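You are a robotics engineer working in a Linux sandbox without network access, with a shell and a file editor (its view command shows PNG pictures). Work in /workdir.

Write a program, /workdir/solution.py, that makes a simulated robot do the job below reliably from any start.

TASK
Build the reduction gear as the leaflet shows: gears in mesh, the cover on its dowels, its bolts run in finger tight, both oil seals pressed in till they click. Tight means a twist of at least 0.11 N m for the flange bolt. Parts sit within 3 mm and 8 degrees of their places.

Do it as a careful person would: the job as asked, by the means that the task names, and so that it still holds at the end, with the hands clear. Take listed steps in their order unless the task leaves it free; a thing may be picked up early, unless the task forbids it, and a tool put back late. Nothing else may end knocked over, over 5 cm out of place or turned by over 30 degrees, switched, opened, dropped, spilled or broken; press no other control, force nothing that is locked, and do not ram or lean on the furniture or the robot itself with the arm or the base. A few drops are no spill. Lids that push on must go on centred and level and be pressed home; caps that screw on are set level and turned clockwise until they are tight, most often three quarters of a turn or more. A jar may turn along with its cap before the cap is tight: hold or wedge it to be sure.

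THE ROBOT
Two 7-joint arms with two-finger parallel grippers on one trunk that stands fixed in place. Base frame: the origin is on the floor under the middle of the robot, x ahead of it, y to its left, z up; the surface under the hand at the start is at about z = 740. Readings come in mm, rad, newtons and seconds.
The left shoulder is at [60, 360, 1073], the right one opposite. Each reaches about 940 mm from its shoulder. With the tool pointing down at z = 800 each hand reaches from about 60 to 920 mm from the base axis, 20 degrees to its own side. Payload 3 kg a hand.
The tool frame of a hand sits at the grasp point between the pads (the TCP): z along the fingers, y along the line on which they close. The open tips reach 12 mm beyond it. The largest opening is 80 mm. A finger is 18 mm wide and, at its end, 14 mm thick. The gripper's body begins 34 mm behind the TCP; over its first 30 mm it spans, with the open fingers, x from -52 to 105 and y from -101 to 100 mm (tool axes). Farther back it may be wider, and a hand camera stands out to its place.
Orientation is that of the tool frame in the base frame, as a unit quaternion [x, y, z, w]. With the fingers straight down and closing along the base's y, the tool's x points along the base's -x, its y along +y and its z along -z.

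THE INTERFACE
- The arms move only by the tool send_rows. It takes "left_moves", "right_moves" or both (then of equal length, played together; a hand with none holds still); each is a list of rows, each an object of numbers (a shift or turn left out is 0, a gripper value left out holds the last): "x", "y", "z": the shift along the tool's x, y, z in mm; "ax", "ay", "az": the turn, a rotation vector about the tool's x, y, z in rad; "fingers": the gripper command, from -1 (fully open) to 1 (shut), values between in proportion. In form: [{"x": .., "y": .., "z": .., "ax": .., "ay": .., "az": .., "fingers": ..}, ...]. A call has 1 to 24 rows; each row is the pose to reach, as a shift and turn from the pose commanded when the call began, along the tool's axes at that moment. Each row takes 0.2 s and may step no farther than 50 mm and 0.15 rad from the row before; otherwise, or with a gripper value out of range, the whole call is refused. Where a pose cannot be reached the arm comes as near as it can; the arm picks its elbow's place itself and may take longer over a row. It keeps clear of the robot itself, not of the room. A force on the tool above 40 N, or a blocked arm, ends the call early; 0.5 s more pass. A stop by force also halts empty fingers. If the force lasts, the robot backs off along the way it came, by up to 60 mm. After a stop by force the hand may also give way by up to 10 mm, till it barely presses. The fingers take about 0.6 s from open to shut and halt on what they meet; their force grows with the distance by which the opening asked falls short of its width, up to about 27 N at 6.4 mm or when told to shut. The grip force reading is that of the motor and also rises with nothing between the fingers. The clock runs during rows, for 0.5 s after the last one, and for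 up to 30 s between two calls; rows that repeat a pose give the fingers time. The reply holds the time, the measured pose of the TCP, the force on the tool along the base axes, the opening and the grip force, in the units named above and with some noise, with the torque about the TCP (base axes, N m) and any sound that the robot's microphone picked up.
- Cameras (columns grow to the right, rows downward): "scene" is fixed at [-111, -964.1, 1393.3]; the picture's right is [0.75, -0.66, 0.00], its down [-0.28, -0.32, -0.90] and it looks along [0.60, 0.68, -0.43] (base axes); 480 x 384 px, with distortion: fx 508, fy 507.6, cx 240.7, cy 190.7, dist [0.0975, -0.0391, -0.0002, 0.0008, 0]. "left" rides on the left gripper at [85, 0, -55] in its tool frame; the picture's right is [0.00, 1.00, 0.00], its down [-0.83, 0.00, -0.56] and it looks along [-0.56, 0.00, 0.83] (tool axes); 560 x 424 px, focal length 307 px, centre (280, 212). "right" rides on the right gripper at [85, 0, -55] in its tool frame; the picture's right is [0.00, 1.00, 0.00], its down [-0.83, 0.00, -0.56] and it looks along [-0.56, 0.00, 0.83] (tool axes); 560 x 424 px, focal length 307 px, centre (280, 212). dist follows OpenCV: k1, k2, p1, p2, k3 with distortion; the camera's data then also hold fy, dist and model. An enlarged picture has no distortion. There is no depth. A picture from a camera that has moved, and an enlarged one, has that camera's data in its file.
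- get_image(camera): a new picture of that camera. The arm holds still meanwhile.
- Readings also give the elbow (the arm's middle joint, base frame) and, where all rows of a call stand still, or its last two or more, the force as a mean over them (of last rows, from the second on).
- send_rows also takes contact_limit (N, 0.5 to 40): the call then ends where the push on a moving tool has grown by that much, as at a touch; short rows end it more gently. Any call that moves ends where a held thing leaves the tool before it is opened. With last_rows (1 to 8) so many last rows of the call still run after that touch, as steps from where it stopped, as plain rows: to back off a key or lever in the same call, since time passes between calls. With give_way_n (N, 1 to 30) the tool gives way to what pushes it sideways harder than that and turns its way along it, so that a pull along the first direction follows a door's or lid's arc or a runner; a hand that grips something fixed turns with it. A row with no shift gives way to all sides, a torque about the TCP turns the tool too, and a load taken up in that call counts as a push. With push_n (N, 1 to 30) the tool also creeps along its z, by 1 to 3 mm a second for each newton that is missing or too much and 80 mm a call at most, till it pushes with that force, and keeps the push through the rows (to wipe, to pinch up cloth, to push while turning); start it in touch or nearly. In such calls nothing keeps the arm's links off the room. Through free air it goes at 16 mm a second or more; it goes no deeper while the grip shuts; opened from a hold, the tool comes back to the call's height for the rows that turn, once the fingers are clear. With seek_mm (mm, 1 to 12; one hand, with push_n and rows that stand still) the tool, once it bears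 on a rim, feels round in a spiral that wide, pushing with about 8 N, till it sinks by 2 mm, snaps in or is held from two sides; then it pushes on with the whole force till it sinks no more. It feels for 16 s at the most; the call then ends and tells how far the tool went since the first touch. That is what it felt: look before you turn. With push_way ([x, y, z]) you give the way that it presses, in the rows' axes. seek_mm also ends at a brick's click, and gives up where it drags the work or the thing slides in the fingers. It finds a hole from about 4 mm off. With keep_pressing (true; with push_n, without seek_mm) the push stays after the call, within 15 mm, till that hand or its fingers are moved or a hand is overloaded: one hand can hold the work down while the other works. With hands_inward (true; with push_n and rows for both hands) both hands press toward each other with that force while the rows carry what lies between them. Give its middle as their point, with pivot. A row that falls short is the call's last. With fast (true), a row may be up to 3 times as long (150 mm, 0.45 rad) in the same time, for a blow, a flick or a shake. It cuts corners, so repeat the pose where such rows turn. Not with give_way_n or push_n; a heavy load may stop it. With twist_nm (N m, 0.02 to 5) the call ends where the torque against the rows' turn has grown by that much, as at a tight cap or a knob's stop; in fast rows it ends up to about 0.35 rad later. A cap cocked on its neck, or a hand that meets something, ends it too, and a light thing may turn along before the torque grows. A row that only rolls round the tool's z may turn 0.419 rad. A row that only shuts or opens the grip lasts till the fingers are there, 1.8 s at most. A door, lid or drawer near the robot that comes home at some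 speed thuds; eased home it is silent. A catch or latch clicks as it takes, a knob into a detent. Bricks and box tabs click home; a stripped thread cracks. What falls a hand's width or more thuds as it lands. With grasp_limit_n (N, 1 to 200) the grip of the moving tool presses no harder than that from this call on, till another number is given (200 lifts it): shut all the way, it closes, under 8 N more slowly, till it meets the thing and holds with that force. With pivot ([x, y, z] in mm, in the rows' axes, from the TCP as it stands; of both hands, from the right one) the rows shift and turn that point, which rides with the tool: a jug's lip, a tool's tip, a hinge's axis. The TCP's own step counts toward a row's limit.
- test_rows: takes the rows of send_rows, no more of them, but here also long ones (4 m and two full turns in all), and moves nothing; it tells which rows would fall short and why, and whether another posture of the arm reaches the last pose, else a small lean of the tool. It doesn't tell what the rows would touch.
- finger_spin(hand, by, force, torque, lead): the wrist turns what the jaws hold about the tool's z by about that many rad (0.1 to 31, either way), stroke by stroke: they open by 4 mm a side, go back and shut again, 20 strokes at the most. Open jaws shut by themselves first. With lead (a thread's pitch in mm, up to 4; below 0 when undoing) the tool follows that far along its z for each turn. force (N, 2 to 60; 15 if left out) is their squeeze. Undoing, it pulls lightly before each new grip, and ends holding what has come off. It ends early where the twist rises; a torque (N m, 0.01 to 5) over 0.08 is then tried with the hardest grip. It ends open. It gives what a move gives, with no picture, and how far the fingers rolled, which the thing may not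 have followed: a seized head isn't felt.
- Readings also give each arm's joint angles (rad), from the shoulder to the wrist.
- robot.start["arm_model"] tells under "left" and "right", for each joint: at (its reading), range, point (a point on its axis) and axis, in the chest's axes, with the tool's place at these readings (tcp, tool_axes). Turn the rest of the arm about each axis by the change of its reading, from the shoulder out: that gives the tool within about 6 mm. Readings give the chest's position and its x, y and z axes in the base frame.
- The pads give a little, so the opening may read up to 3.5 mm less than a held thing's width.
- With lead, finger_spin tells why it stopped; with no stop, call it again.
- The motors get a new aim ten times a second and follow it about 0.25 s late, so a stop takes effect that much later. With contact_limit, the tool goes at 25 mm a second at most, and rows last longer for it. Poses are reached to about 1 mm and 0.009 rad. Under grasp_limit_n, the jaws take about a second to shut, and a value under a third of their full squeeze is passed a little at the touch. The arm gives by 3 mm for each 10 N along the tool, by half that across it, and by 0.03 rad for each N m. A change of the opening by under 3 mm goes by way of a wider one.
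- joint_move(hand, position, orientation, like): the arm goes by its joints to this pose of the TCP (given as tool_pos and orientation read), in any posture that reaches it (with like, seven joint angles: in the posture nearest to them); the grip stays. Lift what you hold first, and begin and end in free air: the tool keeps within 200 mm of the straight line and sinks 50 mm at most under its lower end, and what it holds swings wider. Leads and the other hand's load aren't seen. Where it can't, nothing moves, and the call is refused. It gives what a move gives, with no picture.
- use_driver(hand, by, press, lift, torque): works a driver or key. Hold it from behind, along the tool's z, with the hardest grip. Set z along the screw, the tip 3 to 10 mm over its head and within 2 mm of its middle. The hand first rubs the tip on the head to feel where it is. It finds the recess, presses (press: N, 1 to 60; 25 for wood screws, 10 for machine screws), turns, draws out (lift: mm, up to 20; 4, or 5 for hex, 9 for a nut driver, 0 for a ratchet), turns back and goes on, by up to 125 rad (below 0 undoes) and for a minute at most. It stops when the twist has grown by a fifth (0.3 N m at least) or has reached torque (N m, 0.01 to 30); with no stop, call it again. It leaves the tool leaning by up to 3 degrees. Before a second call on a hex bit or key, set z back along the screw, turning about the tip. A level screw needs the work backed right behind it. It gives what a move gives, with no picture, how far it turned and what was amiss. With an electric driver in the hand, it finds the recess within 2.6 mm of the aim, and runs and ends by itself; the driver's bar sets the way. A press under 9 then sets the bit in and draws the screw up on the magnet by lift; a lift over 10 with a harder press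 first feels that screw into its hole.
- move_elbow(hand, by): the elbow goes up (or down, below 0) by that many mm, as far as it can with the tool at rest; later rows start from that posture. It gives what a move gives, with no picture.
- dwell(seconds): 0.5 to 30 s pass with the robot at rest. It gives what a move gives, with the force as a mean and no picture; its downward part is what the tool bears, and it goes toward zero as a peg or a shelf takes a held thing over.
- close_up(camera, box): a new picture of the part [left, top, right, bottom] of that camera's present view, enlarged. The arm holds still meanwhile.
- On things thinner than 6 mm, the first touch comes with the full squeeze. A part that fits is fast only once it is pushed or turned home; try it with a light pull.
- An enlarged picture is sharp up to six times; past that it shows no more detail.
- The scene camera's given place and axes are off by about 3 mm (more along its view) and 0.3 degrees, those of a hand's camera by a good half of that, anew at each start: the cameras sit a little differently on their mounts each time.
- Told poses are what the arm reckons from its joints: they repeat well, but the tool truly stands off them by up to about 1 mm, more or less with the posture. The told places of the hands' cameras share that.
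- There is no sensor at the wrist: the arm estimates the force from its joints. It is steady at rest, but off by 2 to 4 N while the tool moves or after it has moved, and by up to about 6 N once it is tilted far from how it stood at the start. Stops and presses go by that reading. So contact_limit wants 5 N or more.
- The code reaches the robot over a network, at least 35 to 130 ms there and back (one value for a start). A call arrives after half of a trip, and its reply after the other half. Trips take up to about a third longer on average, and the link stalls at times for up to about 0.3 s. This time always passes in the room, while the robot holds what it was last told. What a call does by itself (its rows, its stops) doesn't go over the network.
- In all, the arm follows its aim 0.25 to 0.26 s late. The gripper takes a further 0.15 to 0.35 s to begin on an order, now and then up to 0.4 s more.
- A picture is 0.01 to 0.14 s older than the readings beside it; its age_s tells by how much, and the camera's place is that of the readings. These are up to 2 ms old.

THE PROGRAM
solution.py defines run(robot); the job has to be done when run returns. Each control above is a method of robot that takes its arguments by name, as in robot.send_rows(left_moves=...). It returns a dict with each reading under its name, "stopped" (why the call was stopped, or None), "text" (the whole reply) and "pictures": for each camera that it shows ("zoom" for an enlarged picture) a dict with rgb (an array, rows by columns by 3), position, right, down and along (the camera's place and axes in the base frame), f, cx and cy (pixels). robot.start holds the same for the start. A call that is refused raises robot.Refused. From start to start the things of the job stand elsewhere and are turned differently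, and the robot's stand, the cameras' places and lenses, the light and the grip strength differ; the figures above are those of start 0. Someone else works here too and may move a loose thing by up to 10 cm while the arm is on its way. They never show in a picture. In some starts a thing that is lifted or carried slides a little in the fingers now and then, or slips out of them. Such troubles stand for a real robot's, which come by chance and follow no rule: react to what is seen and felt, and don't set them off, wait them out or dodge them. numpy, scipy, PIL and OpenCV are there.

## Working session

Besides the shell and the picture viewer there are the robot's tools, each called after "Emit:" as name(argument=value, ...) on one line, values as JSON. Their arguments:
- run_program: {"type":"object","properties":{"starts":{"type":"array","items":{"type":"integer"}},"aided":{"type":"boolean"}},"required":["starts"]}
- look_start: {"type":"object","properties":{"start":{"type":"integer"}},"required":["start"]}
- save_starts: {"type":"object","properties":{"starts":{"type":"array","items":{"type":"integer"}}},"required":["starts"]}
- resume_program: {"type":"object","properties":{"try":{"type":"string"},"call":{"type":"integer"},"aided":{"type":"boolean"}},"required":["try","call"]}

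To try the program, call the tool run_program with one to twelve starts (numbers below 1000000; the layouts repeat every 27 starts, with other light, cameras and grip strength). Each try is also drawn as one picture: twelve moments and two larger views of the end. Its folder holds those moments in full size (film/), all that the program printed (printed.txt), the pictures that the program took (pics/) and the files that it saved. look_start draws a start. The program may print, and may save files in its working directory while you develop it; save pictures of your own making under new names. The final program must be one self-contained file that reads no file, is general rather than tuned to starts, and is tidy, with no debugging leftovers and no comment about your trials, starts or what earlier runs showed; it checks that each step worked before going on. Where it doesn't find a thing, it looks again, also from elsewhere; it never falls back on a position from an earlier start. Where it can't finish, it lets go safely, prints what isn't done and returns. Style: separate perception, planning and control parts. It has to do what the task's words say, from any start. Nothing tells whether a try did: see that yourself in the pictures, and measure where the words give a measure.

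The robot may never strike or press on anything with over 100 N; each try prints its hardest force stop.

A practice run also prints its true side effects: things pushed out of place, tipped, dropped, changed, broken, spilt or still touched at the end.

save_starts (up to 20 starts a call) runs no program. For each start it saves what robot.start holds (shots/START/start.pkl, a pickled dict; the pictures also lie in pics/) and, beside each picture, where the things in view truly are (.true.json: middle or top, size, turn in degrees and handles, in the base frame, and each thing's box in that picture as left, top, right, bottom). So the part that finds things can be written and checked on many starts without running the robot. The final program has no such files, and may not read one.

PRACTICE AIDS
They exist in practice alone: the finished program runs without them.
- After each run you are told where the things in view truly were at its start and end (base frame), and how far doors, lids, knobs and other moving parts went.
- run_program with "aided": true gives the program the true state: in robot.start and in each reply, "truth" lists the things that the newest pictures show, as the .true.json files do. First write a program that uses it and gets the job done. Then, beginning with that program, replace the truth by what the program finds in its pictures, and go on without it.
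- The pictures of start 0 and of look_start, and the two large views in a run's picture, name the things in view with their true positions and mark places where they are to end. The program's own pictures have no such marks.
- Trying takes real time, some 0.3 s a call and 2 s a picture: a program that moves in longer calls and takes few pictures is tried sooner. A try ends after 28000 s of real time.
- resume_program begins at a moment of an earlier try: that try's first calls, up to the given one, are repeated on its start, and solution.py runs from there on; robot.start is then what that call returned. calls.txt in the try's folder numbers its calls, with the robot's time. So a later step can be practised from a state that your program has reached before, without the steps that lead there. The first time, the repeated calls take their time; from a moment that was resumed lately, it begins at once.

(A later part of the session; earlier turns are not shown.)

View /workdir/dev/a.png

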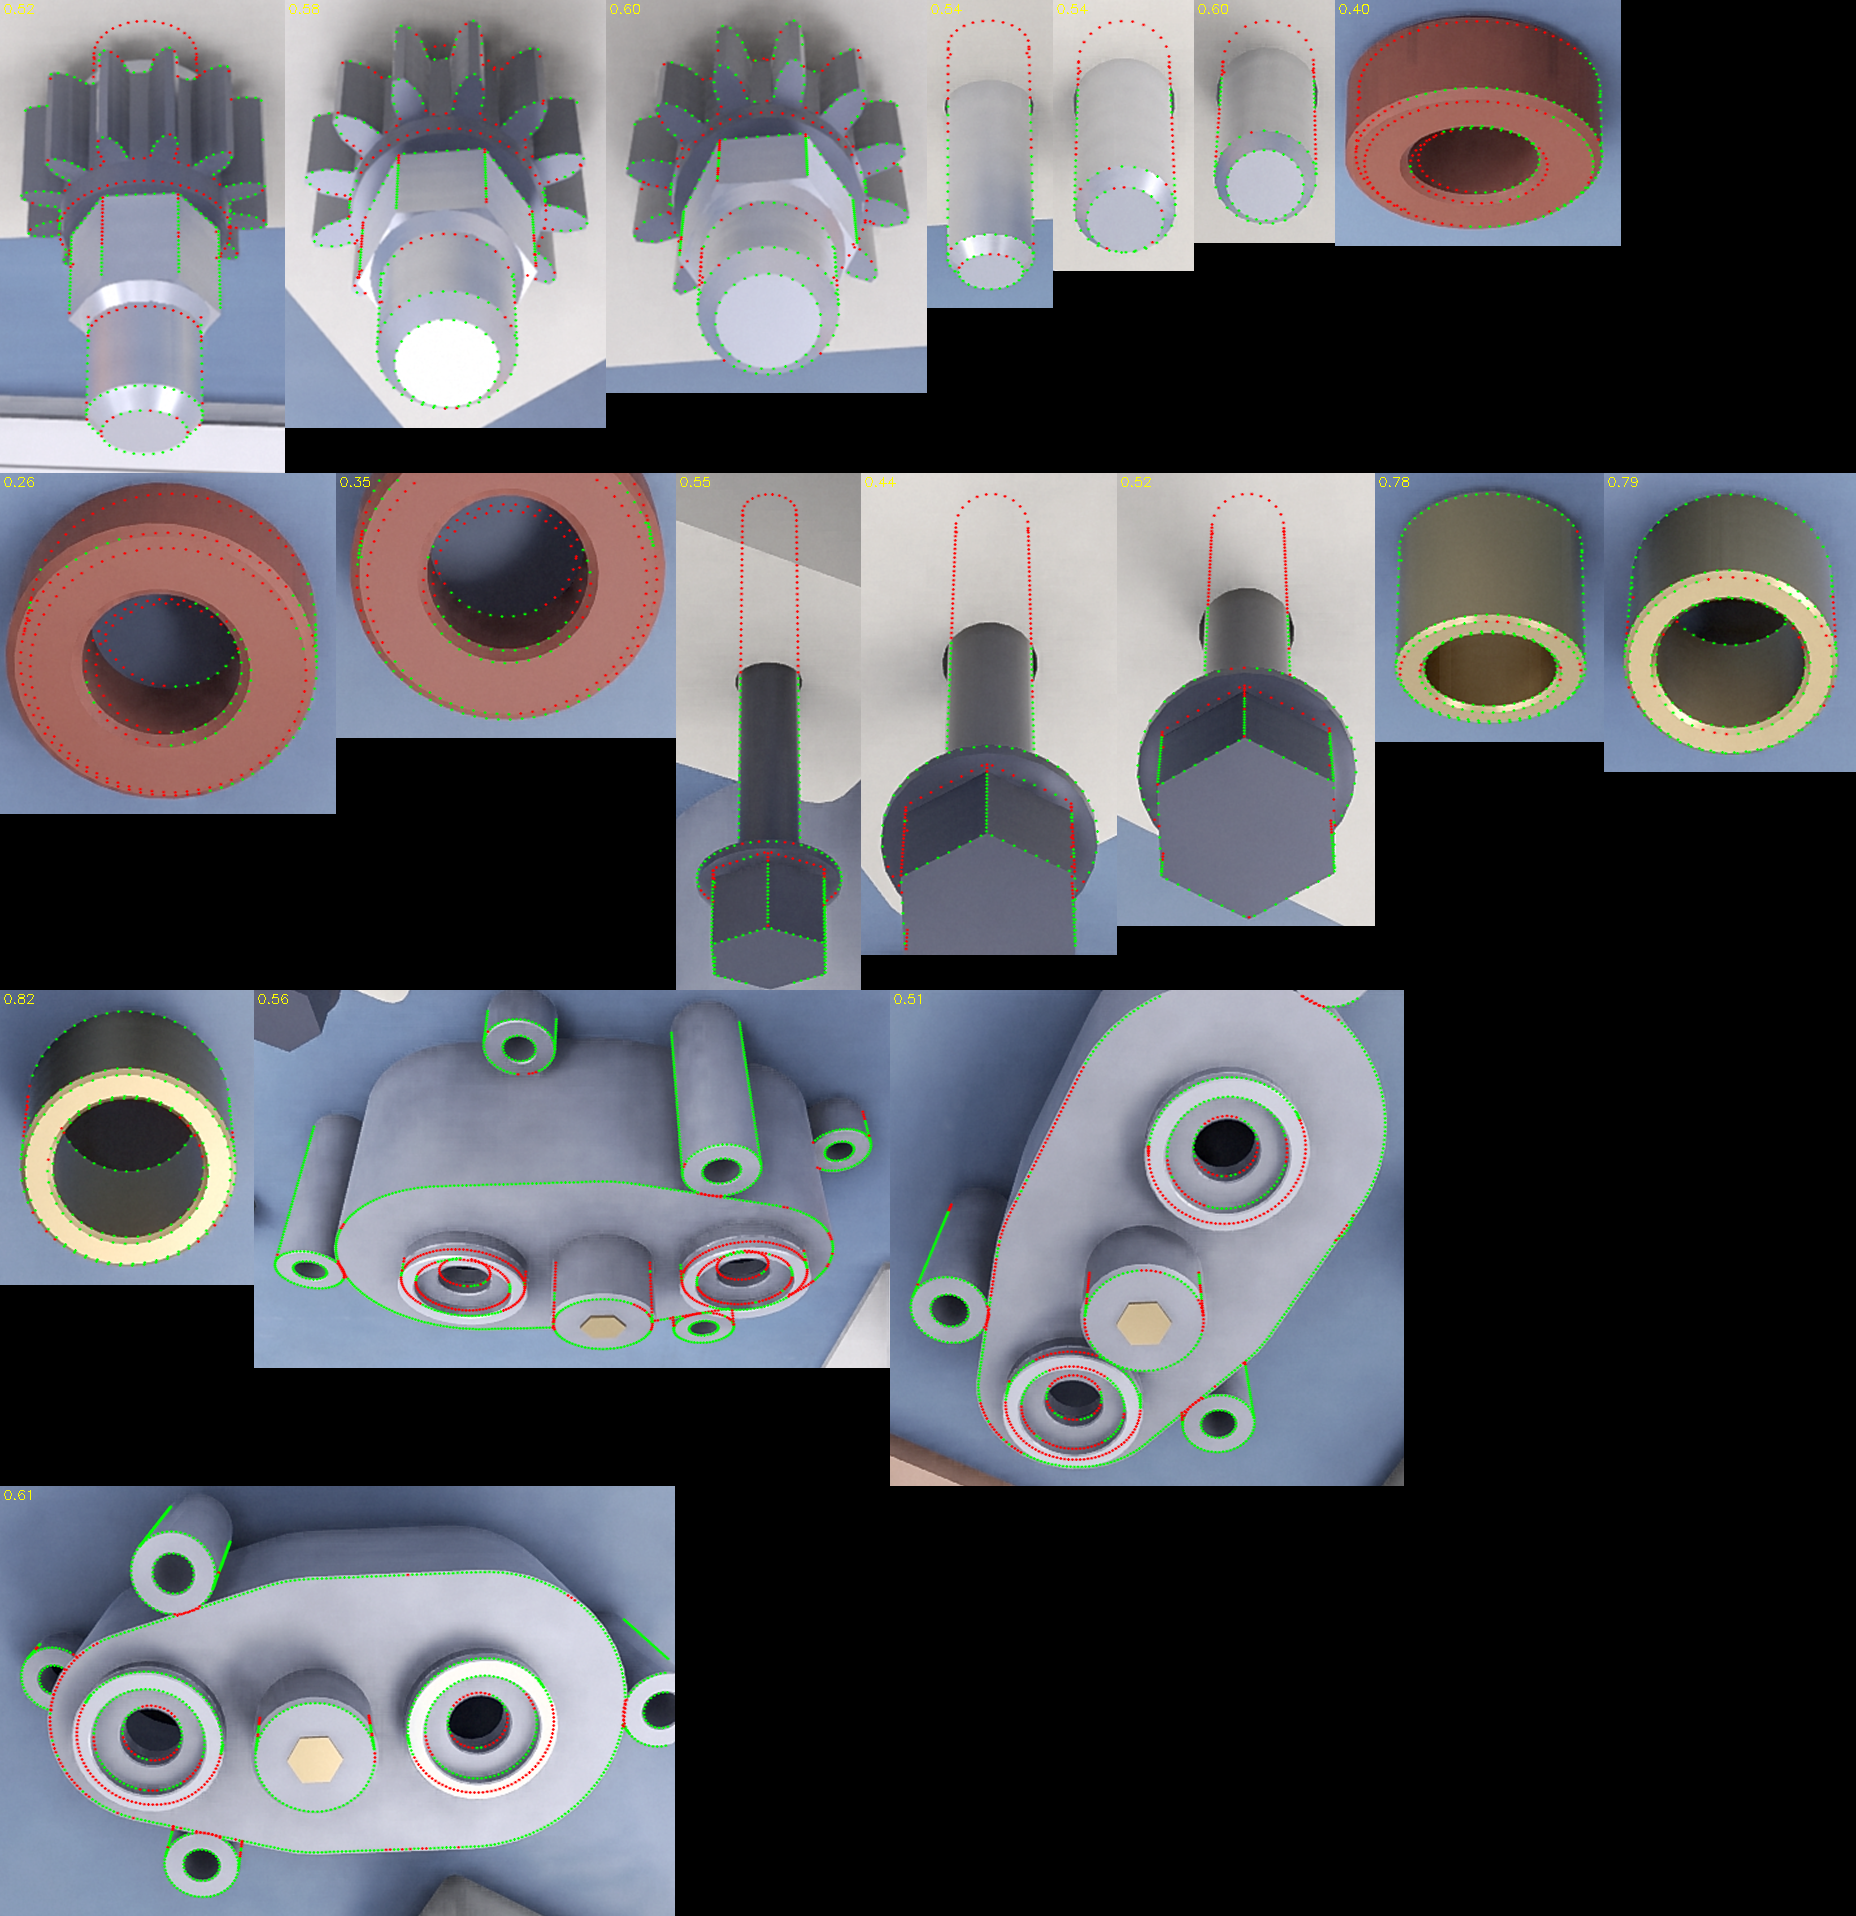

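```bash
cd /workdir; ls; ls src dev runs; cat src/a_head.py src/b_shapes.py
```

```text
dev
pics
runs
shots
solution.py
src
start0
dev:
a.png
b.png
base.py
base2.py
geo.py
lib.py
m0.png
m1.png
m2.png
m_base.py
m_cal.py
m_mount.py
m_side.py
m_side2.py
m_side3.py
m_starts.py
mont.py
montage.py
t_dims.py
t_fit.py

runs:
002_start1
003_start0
004_start0
005_start0
006_start0
007_start0
008_start0
008_start1
008_start2
009_start0

src:
a_head.py
b_shapes.py
c_parts.py
d_vision.py
"""Builds the two-stage reduction gear of the leaflet with two arms.

The file has five parts: geometry, the shapes of the parts, perception, planning, control,
and the job that uses them. Lengths are in mm, angles in degrees unless a name says rad.
A pose is a 4x4 matrix; a part's own frame sits in the middle of its foot, with z up its axis.
"""
from dataclasses import dataclass, field

import cv2
import numpy as np
from scipy.optimize import least_squares
from scipy.spatial.transform import Rotation, Slerp

# ======================================================================================
# Geometry
# ======================================================================================

UP = np.array([0.0, 0.0, 1.0])


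def pose(position=(0, 0, 0), rotation=None):
    result = np.eye(4)
    result[:3, 3] = position
    if rotation is not None:
        result[:3, :3] = rotation
    return result


def turn(vector_rad):
    return Rotation.from_rotvec(vector_rad).as_matrix()


def turn_of(rotation):
    return Rotation.from_matrix(rotation).as_rotvec()


def about_z(angle):
    return turn(UP * np.radians(angle))


def upright(position, yaw=0.0):
    return pose(position, about_z(yaw))


def inverse(frame):
    return pose(-frame[:3, :3].T @ frame[:3, 3], frame[:3, :3].T)


def apply(frame, points):
    return np.asarray(points, float) @ frame[:3, :3].T + frame[:3, 3]


def shifted(frame, by):
    return pose(frame[:3, 3] + by, frame[:3, :3])


def turned(frame, rotation, pivot):
    """The frame after a rotation, given in the outer axes, about the point pivot."""
    return pose(pivot + rotation @ (frame[:3, 3] - pivot), rotation @ frame[:3, :3])


def unit(vectors):
    vectors = np.asarray(vectors, float)
    return vectors / np.maximum(np.linalg.norm(vectors, axis=-1, keepdims=True), 1e-12)


def wrap(angle, period=360.0):
    return (angle + period / 2) % period - period / 2


def heading(vector):
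    return float(np.degrees(np.arctan2(vector[1], vector[0])))


def yaw_of(frame):
    return heading(frame[:3, 0])


def tilt_of(frame):
    return float(np.degrees(np.arccos(np.clip(frame[2, 2], -1, 1))))


def level(angle):
    return np.array([np.cos(np.radians(angle)), np.sin(np.radians(angle)), 0.0])


def swing(start, end):
    """The shortest rotation that takes the direction start to the direction end."""
    axis = np.cross(unit(start), unit(end))
    return turn(unit(axis) * np.arctan2(np.linalg.norm(axis), unit(start) @ unit(end)))


def apart(a, b):
    """The level distance of two points."""
    return float(np.hypot(a[0] - b[0], a[1] - b[1]))


def span(reach, step):
    count = int(round(reach / step))
    return np.arange(-count, count + 1) * step


# ======================================================================================
# Shapes
# ======================================================================================

EDGE_STEP = 1.0
SKIN = 0.2


class Region:
    """A flat region with holes that answers which points lie well inside it."""

    CELL = 0.1

    def __init__(self, outline, holes=()):
        self.low = np.min(outline, axis=0) - 1.0
        size = np.ceil((np.max(outline, axis=0) + 1.0 - self.low) / self.CELL).astype(int)
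        mask = np.zeros(size[::-1], np.uint8)
        for polygon, value in [(outline, 1)] + [(hole, 0) for hole in holes]:
            cv2.fillPoly(mask, [np.round((polygon - self.low) / self.CELL).astype(np.int32)], value)
        self.mask = cv2.distanceTransform(mask, cv2.DIST_L2, 3) * self.CELL > SKIN + self.CELL

    def holds(self, u, v):
        column = np.clip((u - self.low[0]) / self.CELL + 0.5, 0, self.mask.shape[1] - 1)
        row = np.clip((v - self.low[1]) / self.CELL + 0.5, 0, self.mask.shape[0] - 1)
        return self.mask[row.astype(int), column.astype(int)]


def line_edge(start, end, step=EDGE_STEP):
    start, end = np.asarray(start, float), np.asarray(end, float)
    count = max(1, int(round(np.linalg.norm(end - start) / step)))
    shares = (np.arange(count)[:, None] + 0.5) / count
    return np.hstack([start + shares * (end - start), np.tile(unit(end - start), (count, 1))])


def ring_edge(at, radius, height):
    count = max(24, int(2 * np.pi * radius / EDGE_STEP))
    angle = (np.arange(count) + 0.5) * 2 * np.pi / count
    cos, sin = np.cos(angle), np.sin(angle)
    return np.stack([at[0] + radius * cos, at[1] + radius * sin, np.full(count, height),
                     -sin, cos, np.zeros(count)], axis=1)


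class Lathe:
    """A turned solid. Its profile lists (radius, height) up the outside and down the bore;
    a corner with a third entry of 0 shows no edge."""

    def __init__(self, profile, at=(0.0, 0.0)):
        self.at = np.array(at, float)
        self.profile = np.array([corner[:2] for corner in profile], float)
        self.marked = [len(corner) == 2 and corner[0] > 0 for corner in profile]
        section = self.profile.copy()
        section[section[:, 0] == 0, 0] = -1.0
        self.region = Region(section)
        radius, heights = self.profile[:, 0].max(), self.profile[:, 1]
        self.bounds = np.array([[*(self.at - radius), heights.min()],
                                [*(self.at + radius), heights.max()]])

    def holds(self, points):
        radius = np.hypot(points[..., 0] - self.at[0], points[..., 1] - self.at[1])
        return self.region.holds(radius, points[..., 2])

    def edges(self, eye):
        found = [ring_edge(self.at, *corner)
                 for corner, marked in zip(self.profile, self.marked) if marked]
        toward = eye[:2] - self.at
        for (r0, z0), (r1, z1) in zip(self.profile[:-1], self.profile[1:]):
            if r0 == r1 and z1 - z0 > 2 and 0 < r0 < 0.8 * np.linalg.norm(toward):
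                spread = np.degrees(np.arccos(r0 / np.linalg.norm(toward)))
                for side in (-spread, spread):
                    x, y = self.at + r0 * level(heading(toward) + side)[:2]
                    found.append(line_edge((x, y, z0), (x, y, z1)))
        return found


class Prism:
    """An upright solid with a polygon for its outline, and perhaps one for a bore."""

    def __init__(self, outline, low, high, bore=None, rims=None, posts=True):
        polygons = [outline] + ([] if bore is None else [bore])
        self.region = Region(outline, polygons[1:])
        self.bounds = np.array([[*outline.min(axis=0), low], [*outline.max(axis=0), high]])
        self.lines = []
        for polygon in polygons:
            for a, b in zip(polygon, np.roll(polygon, -1, axis=0)):
                self.lines += [line_edge((*a, z), (*b, z))
                               for z in ((low, high) if rims is None else rims)]
                if posts:
                    self.lines.append(line_edge((*a, low), (*a, high), EDGE_STEP / 2))

    def holds(self, points):
        low, high = self.bounds[:, 2]
        return ((points[..., 2] > low + SKIN) & (points[..., 2] < high - SKIN)
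                & self.region.holds(points[..., 0], points[..., 1]))

    def edges(self, eye):
        return self.lines


class Shape:
    """A part made of solids. period is the turn about its axis after which it looks the same
    (0 for a round part)."""

    def __init__(self, name, solids, period=0.0):
        self.name, self.solids, self.period = name, solids, period
        bounds = np.array([solid.bounds for solid in solids])
        self.low, self.high = bounds[:, 0].min(axis=0), bounds[:, 1].max(axis=0)
        self.height = self.high[2]
        self.radius = np.abs(bounds[:, :, :2]).max()

    def hides(self, points, eye):
        """Which of the points it hides from the eye; all is in its own frame."""
        rays = unit(eye - points)
        safe = np.where(np.abs(rays) < 1e-9, 1e-9, rays)
        hidden = np.zeros(len(points), bool)
        for solid in self.solids:
            walls = (solid.bounds[:, None, :] - points) / safe
            enter = np.maximum(walls.min(axis=0).max(axis=1), 0.0)
            leave = walls.max(axis=0).min(axis=1)
            crossing = np.flatnonzero((leave > enter) & ~hidden)
            if len(crossing):
                length = (leave - enter)[crossing, None]
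                shares = np.linspace(0, 1, int(np.clip(length.max() / 0.3, 8, 80))) ** 1.5
                along = enter[crossing, None] + length * shares
                samples = points[crossing, None] + along[..., None] * rays[crossing, None]
                hidden[crossing] = solid.holds(samples).any(axis=1)
        return hidden

    def edges(self, eye):
        """Points and directions of the edges that show from the eye."""
        edges = np.vstack([edge for solid in self.solids for edge in solid.edges(eye)])
        edges = edges[~self.hides(edges[:, :3], eye)]
        return edges[:, :3], edges[:, 3:]


def hexagon(across_flats, first_corner=30.0):
    radius = across_flats / np.sqrt(3)
    return np.array([radius * level(first_corner + 60 * k)[:2] for k in range(6)])


def cogs(count, flank):
    """The outline of a gear with a tooth on the x axis; flank lists (radius, half thickness)."""
    tooth = [(r, -w) for r, w in flank] + [(r, w) for r, w in flank[::-1]]
    return np.array([r * level(360 * k / count + np.degrees(w / r))[:2]
                     for k in range(count) for r, w in tooth])


def rounded_box(half_x, half_y, radius):
    return np.array([np.sign(level(corner + 45)[:2]) * (half_x - radius, half_y - radius)
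                     + radius * level(corner + step)[:2]
                     for corner in (0, 90, 180, 270) for step in (0, 30, 60, 90)])


def hull_of_discs(discs):
    points = np.vstack([ring_edge(at, radius, 0)[::3, :2] for at, radius in discs])
    return cv2.convexHull(points.astype(np.float32))[:, 0].astype(float)
```

```bash
cd /workdir; cat src/c_parts.py src/d_vision.py
```

```text
# Places on the housing's base, seen from its middle pocket, with z = 0 on its face.
AXES = {"input": (0.0, 38.3), "middle": (0.0, 0.0), "output": (0.0, -38.3)}
DOWEL_HOLES = {"left": (0.0, 71.5), "near": (-44.0, -20.0)}
BOLT_HOLES = {"right": (0.0, -82.3), "near": (-37.5, 30.0), "far": (37.5, 30.0)}
GEAR_TEETH, PINION_TEETH = 26, 12

GEAR_OUTLINE = cogs(GEAR_TEETH, [(23.5, 1.75), (26.0, 1.3), (27.8, 0.5)])
PINION_OUTLINE = cogs(PINION_TEETH, [(9.5, 1.3), (12.0, 1.3), (13.8, 0.45)])

BASE = Shape("base", [Lathe([(r + 0.5, -3, 0), (r + 1.5, -1, 0), (r + 0.5, 0, 0), (r, 0), (r, -3, 0)], at)
                      for places, r in ((AXES, 16.1), (DOWEL_HOLES, 4.05), (BOLT_HOLES, 4.05))
                      for at in places.values()], 360)
BEARING = Shape("bearing", [Lathe([
    (15.3, 0, 0), (16, 0.8), (16, 9.25), (15.3, 10), (13.15, 9.25), (8.85, 9.25), (6.85, 10),
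    (6.15, 9.25), (6.15, 0.8), (6.85, 0, 0)])])
GEAR = Shape("gear", [
    Prism(GEAR_OUTLINE, 0, 12, rims=[12], posts=False),
    Prism(hull_of_discs([((0, 0), 10.7)]), 12, 15, hexagon(14.4), rims=[15], posts=False)], 180)
SLEEVE = Shape("sleeve", [Lathe([
    (8.9, 0.5), (8.9, 14.5), (8.5, 15), (6.65, 15), (6.25, 14.5), (6.25, 0.5)])])
SEAL = Shape("seal", [Lathe([
    (11.5, 0, 0), (12.4, 1), (12.4, 9), (11.5, 10), (6.9, 10), (6.1, 9.2), (6.1, 0.8)])])
DOWEL = Shape("dowel", [Lathe([(0, 0), (3, 0, 0), (4, 1.5), (4, 26.5), (3, 28), (0, 28)])])
BOLT = Shape("bolt", [
    Lathe([(0, 0), (3, 0, 0), (3.7, 1), (3.7, 58, 0), (8.6, 58, 0), (8.6, 59.3), (0, 60)]),
    Prism(hexagon(13), 60, 70)], 60)
JOURNAL = [(0, 0), (4.5, 0, 0), (6, 2), (6, 10, 0)]
OUTPUT_SHAFT = Shape("output shaft", [
    Lathe(JOURNAL + [(10, 10), (10, 12.5), (6, 12.5, 0), (6, 25.5), (6, 85.8), (4.45, 87.8), (0, 87.8)]),
    Prism(hexagon(14), 12.5, 22.5, rims=[12.5])], 60)
SHORT_PINION = Shape("short pinion shaft", [
    Lathe(JOURNAL + [(8, 10, 0), (8, 24.5, 0), (9.4, 24.5, 0), (9.4, 27.5), (6, 27.5, 0), (6, 41.2),
                     (6, 50.8), (4.45, 52.8), (0, 52.8)]),
    Prism(PINION_OUTLINE, 12.5, 24.5, posts=False),
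    Prism(hexagon(14, 15), 27.5, 38, rims=[27.5])], 60)
LONG_PINION = Shape("long pinion shaft", [
    Lathe(JOURNAL + [(8.1, 10), (8.1, 42.5), (6, 42.5), (6, 85.8), (4.45, 87.8), (0, 87.8)]),
    Prism(PINION_OUTLINE, 27.5, 39.5, posts=False)], 30)
COVER = Shape("cover", [
    Prism(hull_of_discs([(AXES["input"], 24.5), (AXES["middle"], 35), (AXES["output"], 35)]),
          0, 52, rims=[52], posts=False),
    Lathe([(0, 52), (13, 52, 0), (13, 71.8), (0, 71.8)]),
    *[Lathe([(16.8, 52, 0), (16.8, 58), (12.8, 58.5), (12.8, 54, 0), (7, 54), (7, 52, 0)], AXES[axis])
      for axis in ("input", "output")],
    *[Lathe([(9.35, 0, 0), (9.35, 52), (4.55, 52), (4.55, 0, 0)], at) for at in BOLT_HOLES.values()],
    *[Lathe([(9.3, 0, 0), (9.3, 13), (4.3, 13.3), (4.3, 0, 0)], at) for at in DOWEL_HOLES.values()]], 360)


# ======================================================================================
# Perception: pictures and edge fitting
# ======================================================================================

_SIN, _COS = np.sin(np.radians(34.0)), np.cos(np.radians(34.0))
CAMERA_MOUNT = pose((85, 0, -55), np.array([[0, -_COS, -_SIN], [1, 0, 0], [0, -_SIN, _COS]]))
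PICTURE_SIZE = np.array([560.0, 424.0])
PICTURE_FOCAL = 307.4
EDGE_CONTRAST = 2.0
DIRECTIONS = 8


def sample(image, pixels):
    pixels = np.asarray(pixels, np.float32)
    flat = pixels.reshape(-1, pixels.shape[-2], 2)
    values = cv2.remap(image, flat, None, cv2.INTER_LINEAR, borderValue=0)
    return values.reshape(pixels.shape[:-1] + image.shape[2:])


def saturate(squared_slope, contrast=EDGE_CONTRAST):
    return squared_slope / (squared_slope + contrast ** 2)


class View:
    """One picture of a hand camera, with the poses of the camera and the tool."""

    def __init__(self, picture, correction=np.eye(4), gap=80.0):
        axes = np.array([picture["right"], picture["down"], picture["along"]], float).T
        self.told = pose(picture["position"], Rotation.from_matrix(axes).as_matrix())
        self.tool = self.told @ inverse(CAMERA_MOUNT)
        self.camera = self.told @ correction
        self.gap = gap
        self.rgb = np.asarray(picture["rgb"])
        self.focal = float(picture["f"])
        self.centre = np.array([picture["cx"], picture["cy"]]) - 0.5
        self.size = np.array(self.rgb.shape[1::-1])
        self._slopes, self._maps = {}, {}

    @property
    def eye(self):
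        return self.camera[:3, 3]

    def project(self, points):
        local = (points - self.eye) @ self.camera[:3, :3]
        return self.centre + self.focal * local[..., :2] / np.maximum(local[..., 2:], 1.0)

    def on_plane(self, pixels, height):
        flat = (np.asarray(pixels, float) - self.centre) / self.focal
        rays = np.concatenate([flat, np.ones_like(flat[..., :1])], axis=-1) @ self.camera[:3, :3].T
        return self.eye + rays * (height - self.eye[2]) / rays[..., 2:]

    def scale(self, point):
        """Pixels per mm at the point."""
        return self.focal / max((point - self.eye) @ self.camera[:3, 2], 1.0)

    def contains(self, pixels, border=4):
        return np.all((pixels > border) & (pixels < self.size - 1 - border), axis=-1)

    def normals(self, points, directions):
        along = unit(self.project(points + 0.1 * directions) - self.project(points))
        return np.stack([along[..., 1], -along[..., 0]], axis=-1)

    def slopes(self, blur=1.1):
        """The structure tensor (xx, xy, yy) of the picture, with its dark tones lifted."""
        if blur not in self._slopes:
            tones = (255 * (self.rgb / 255.0) ** 0.7).astype(np.float32)
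            smooth = cv2.GaussianBlur(tones, (0, 0), blur)
            dx, dy = (cv2.Sobel(smooth, cv2.CV_32F, *order, scale=0.125) for order in ((1, 0), (0, 1)))
            self._slopes[blur] = np.stack([(a * b).mean(axis=2) for a, b in ((dx, dx), (dx, dy), (dy, dy))], axis=-1)
        return self._slopes[blur]

    def edge_maps(self, slack):
        """For each direction of an edge's normal, how surely one lies within slack pixels."""
        if slack not in self._maps:
            xx, xy, yy = np.moveaxis(self.slopes(), -1, 0)
            maps = []
            for angle in np.arange(DIRECTIONS) * np.pi / DIRECTIONS:
                cos, sin = np.float32(np.cos(angle)), np.float32(np.sin(angle))
                across = np.maximum(xx * cos * cos + 2 * xy * cos * sin + yy * sin * sin, 0)
                sureness = saturate(across) * (across / (xx + yy + 1e-6)) ** 4
                if slack:
                    disc = cv2.getStructuringElement(cv2.MORPH_ELLIPSE, (2 * slack + 1,) * 2)
                    sureness = cv2.GaussianBlur(cv2.dilate(sureness, disc), (0, 0), 0.5 * slack + 0.3)
                maps.append(np.pad(sureness[1:-1, 1:-1], 1))
            self._maps[slack] = np.array(maps)
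        return self._maps[slack]

    def nearest_edges(self, pixels, normals, reach):
        """For each pixel, how far along its normal the likeliest edge lies, and how sure it is."""
        offsets = span(reach + 0.5, 0.5)
        tensor = sample(self.slopes(), pixels[:, None] + offsets[:, None] * normals[:, None])
        xx, xy, yy = np.moveaxis(tensor, -1, 0)
        nx, ny = normals[:, :1], normals[:, 1:]
        across = np.maximum(xx * nx * nx + 2 * xy * nx * ny + yy * ny * ny, 0)
        sureness = (saturate(across) * (across / (xx + yy + 1e-6)) ** 3)[:, 1:-1]
        slope = np.sqrt(across)
        sureness *= (slope[:, 1:-1] >= slope[:, :-2]) & (slope[:, 1:-1] > slope[:, 2:])
        merit = sureness * slope[:, 1:-1] ** 0.3 * np.exp(-(offsets[1:-1] / reach) ** 2)
        rows, best = np.arange(len(pixels)), merit.argmax(axis=1)
        weights = slope[rows[:, None], np.clip(best[:, None] + np.arange(-1, 4), 0, len(offsets) - 1)]
        weights = weights - weights.min(axis=1, keepdims=True) + 1e-9
        fine = (weights @ np.arange(-2, 3)) / weights.sum(axis=1)
        return offsets[best + 1] + 0.5 * fine, sureness[rows, best]


def finger_shadow(view, points):
    """Which of the points the fingers hide from the camera."""
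    to_tool = inverse(view.tool)
    local, eye = apply(to_tool, points), apply(to_tool, view.eye)
    rays = np.where(np.abs(eye - local) < 1e-9, 1e-9, eye - local)
    hidden = np.zeros(len(points), bool)
    for half_x, inner, outer, back, front in ((9.5, -0.5, 15, -7, 12.5), (11, 6, 21, -16, -6), (12, 7, 27, -34, -15)):
        for side in (-1, 1):
            box = np.array([[-half_x, side * (view.gap / 2 + inner), back],
                            [half_x, side * (view.gap / 2 + outer), front]])
            walls = (box[:, None, :] - local) / rays
            enter, leave = walls.min(axis=0).max(axis=1), walls.max(axis=0).min(axis=1)
            hidden |= leave > np.maximum(enter, 0)
    return hidden


def visible_edges(view, shape, frame, others=()):
    """The edges of the shape at that pose which show in the view, in the shape's frame."""
    points, directions = shape.edges(apply(inverse(frame), view.eye))
    outer = apply(frame, points)
    sight = unit(outer - view.eye)
    shown = view.contains(view.project(outer)) & ~finger_shadow(view, outer)
    shown &= np.abs(np.sum(sight * (directions @ frame[:3, :3].T), axis=1)) < 0.98
    for other, place in others:
        to_other = inverse(place)
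        shown[shown] = ~other.hides(apply(to_other, outer[shown]), apply(to_other, view.eye))
    return points[shown], directions[shown]


def edge_scores(view, points, directions, frames, slack):
    """For each of the poses, the mean sureness that the edges lie where it puts them."""
    pick = np.unique(np.linspace(0, len(points) - 1, 250).astype(int))
    points, directions, maps = points[pick], directions[pick], view.edge_maps(slack)
    scores = []
    for chunk in np.array_split(frames, len(frames) // 1000 + 1):
        rotations = chunk[:, :3, :3].transpose(0, 2, 1)
        outer = points @ rotations + chunk[:, None, :3, 3]
        pixels = np.clip(view.project(outer) + 0.5, 0, view.size - 1).astype(int)
        normals = view.normals(outer, directions @ rotations)
        bins = np.round(np.arctan2(normals[..., 1], normals[..., 0]) * DIRECTIONS / np.pi)
        scores.append(maps[bins.astype(int) % DIRECTIONS, pixels[..., 1], pixels[..., 0]].mean(axis=1))
    return np.concatenate(scores)


@dataclass
class Fit:
    """A pose of a shape, and the share of its edges that the pictures bear out."""
    frame: np.ndarray
    score: float


@dataclass
class Belief:
    """What is known of a pose beforehand: the spread of the shift of the point pivot (mm) and
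    of the turn about it (degrees), along the columns of axes."""
    frame: np.ndarray
    shift: tuple
    twist: tuple
    pivot: np.ndarray = field(default_factory=lambda: np.zeros(3))
    axes: np.ndarray = field(default_factory=lambda: np.eye(3))


def refine(views, shape, frame, belief, others=(), reaches=(6, 4, 3, 2, 2, 2)):
    """Moves the pose till the shape's edges lie on those of the pictures."""
    spread = np.concatenate([belief.shift, np.radians(belief.twist)])
    whiten = np.kron(np.eye(2), belief.axes.T) / spread[:, None]
    edges, score = [], 0.0
    for index, reach in enumerate(reaches):
        if index in (0, 3):
            edges = [visible_edges(view, shape, frame, others) for view in views]
        pivot = apply(frame, belief.pivot)
        drift = np.concatenate([pivot - apply(belief.frame, belief.pivot),
                                turn_of(frame[:3, :3] @ belief.frame[:3, :3].T)])
        normal, pull = whiten.T @ whiten, -whiten.T @ whiten @ drift
        support = []
        for view, (points, directions) in zip(views, edges):
            if len(points) < 12:
                continue
            outer = apply(frame, points)
            pixels = view.project(outer)
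            normals = view.normals(outer, directions @ frame[:3, :3].T)
            offsets, sureness = view.nearest_edges(pixels, normals, reach)
            lever = np.stack([np.sum((view.project(outer + 0.01 * axis) - pixels) * normals, axis=1)
                              for axis in np.eye(3)], axis=1) / 0.01
            rows = np.hstack([lever, np.cross(outer - pivot, lever)])
            weights = sureness / (1 + (offsets / (0.5 * reach)) ** 2) * min(1.0, 100 / len(points))
            normal += rows.T @ (rows * weights[:, None])
            pull += rows.T @ (offsets * weights)
            support.append(sureness * np.exp(-(offsets / 2.0) ** 2))
        if not support:
            return Fit(frame, 0.0)
        step = np.linalg.solve(normal, pull)
        frame = shifted(turned(frame, turn(step[3:]), pivot), step[:3])
        score = float(np.concatenate(support).mean())
    return Fit(frame, score)


def best_fit(views, shape, frames, step, belief, others=(), tries=3):
    """Scores the poses, which lie about step mm apart, and refines the best few of them."""
    frames = np.asarray(frames)
    scores = np.zeros(len(frames))
    for view in views:
        points, directions = visible_edges(view, shape, belief.frame, others)
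        if len(points) >= 12:
            slack = int(0.4 * step * view.scale(apply(belief.frame, belief.pivot)))
            scores += edge_scores(view, points, directions, frames, slack)
    marks = np.array([[0, 0, 0, 1], [0, 0, shape.height, 1], [shape.radius * bool(shape.period), 0, 0, 1]]).T
    places = (frames @ marks)[:, :3]
    fits = []
    while len(fits) < tries and scores.max() > 0:
        best = scores.argmax()
        fits.append(refine(views, shape, frames[best], belief, others))
        scores[np.linalg.norm(places - places[best], axis=1).max(axis=1) < 2.5 * step] = 0
    return max(fits, key=lambda fit: fit.score, default=Fit(belief.frame, 0.0))


def level_poses(frame, reach, step, yaws=(0.0,)):
    """Poses round the given one, shifted on a level grid and turned about its axis."""
    shifts = np.array([(x, y, 0) for x in span(reach, step) for y in span(reach, step)
                       if np.hypot(x, y) <= reach + step / 2])
    frames = np.repeat([frame @ upright((0, 0, 0), yaw) for yaw in yaws], len(shifts), axis=0)
    frames[:, :3, 3] += np.tile(shifts, (len(yaws), 1))
    return frames
```

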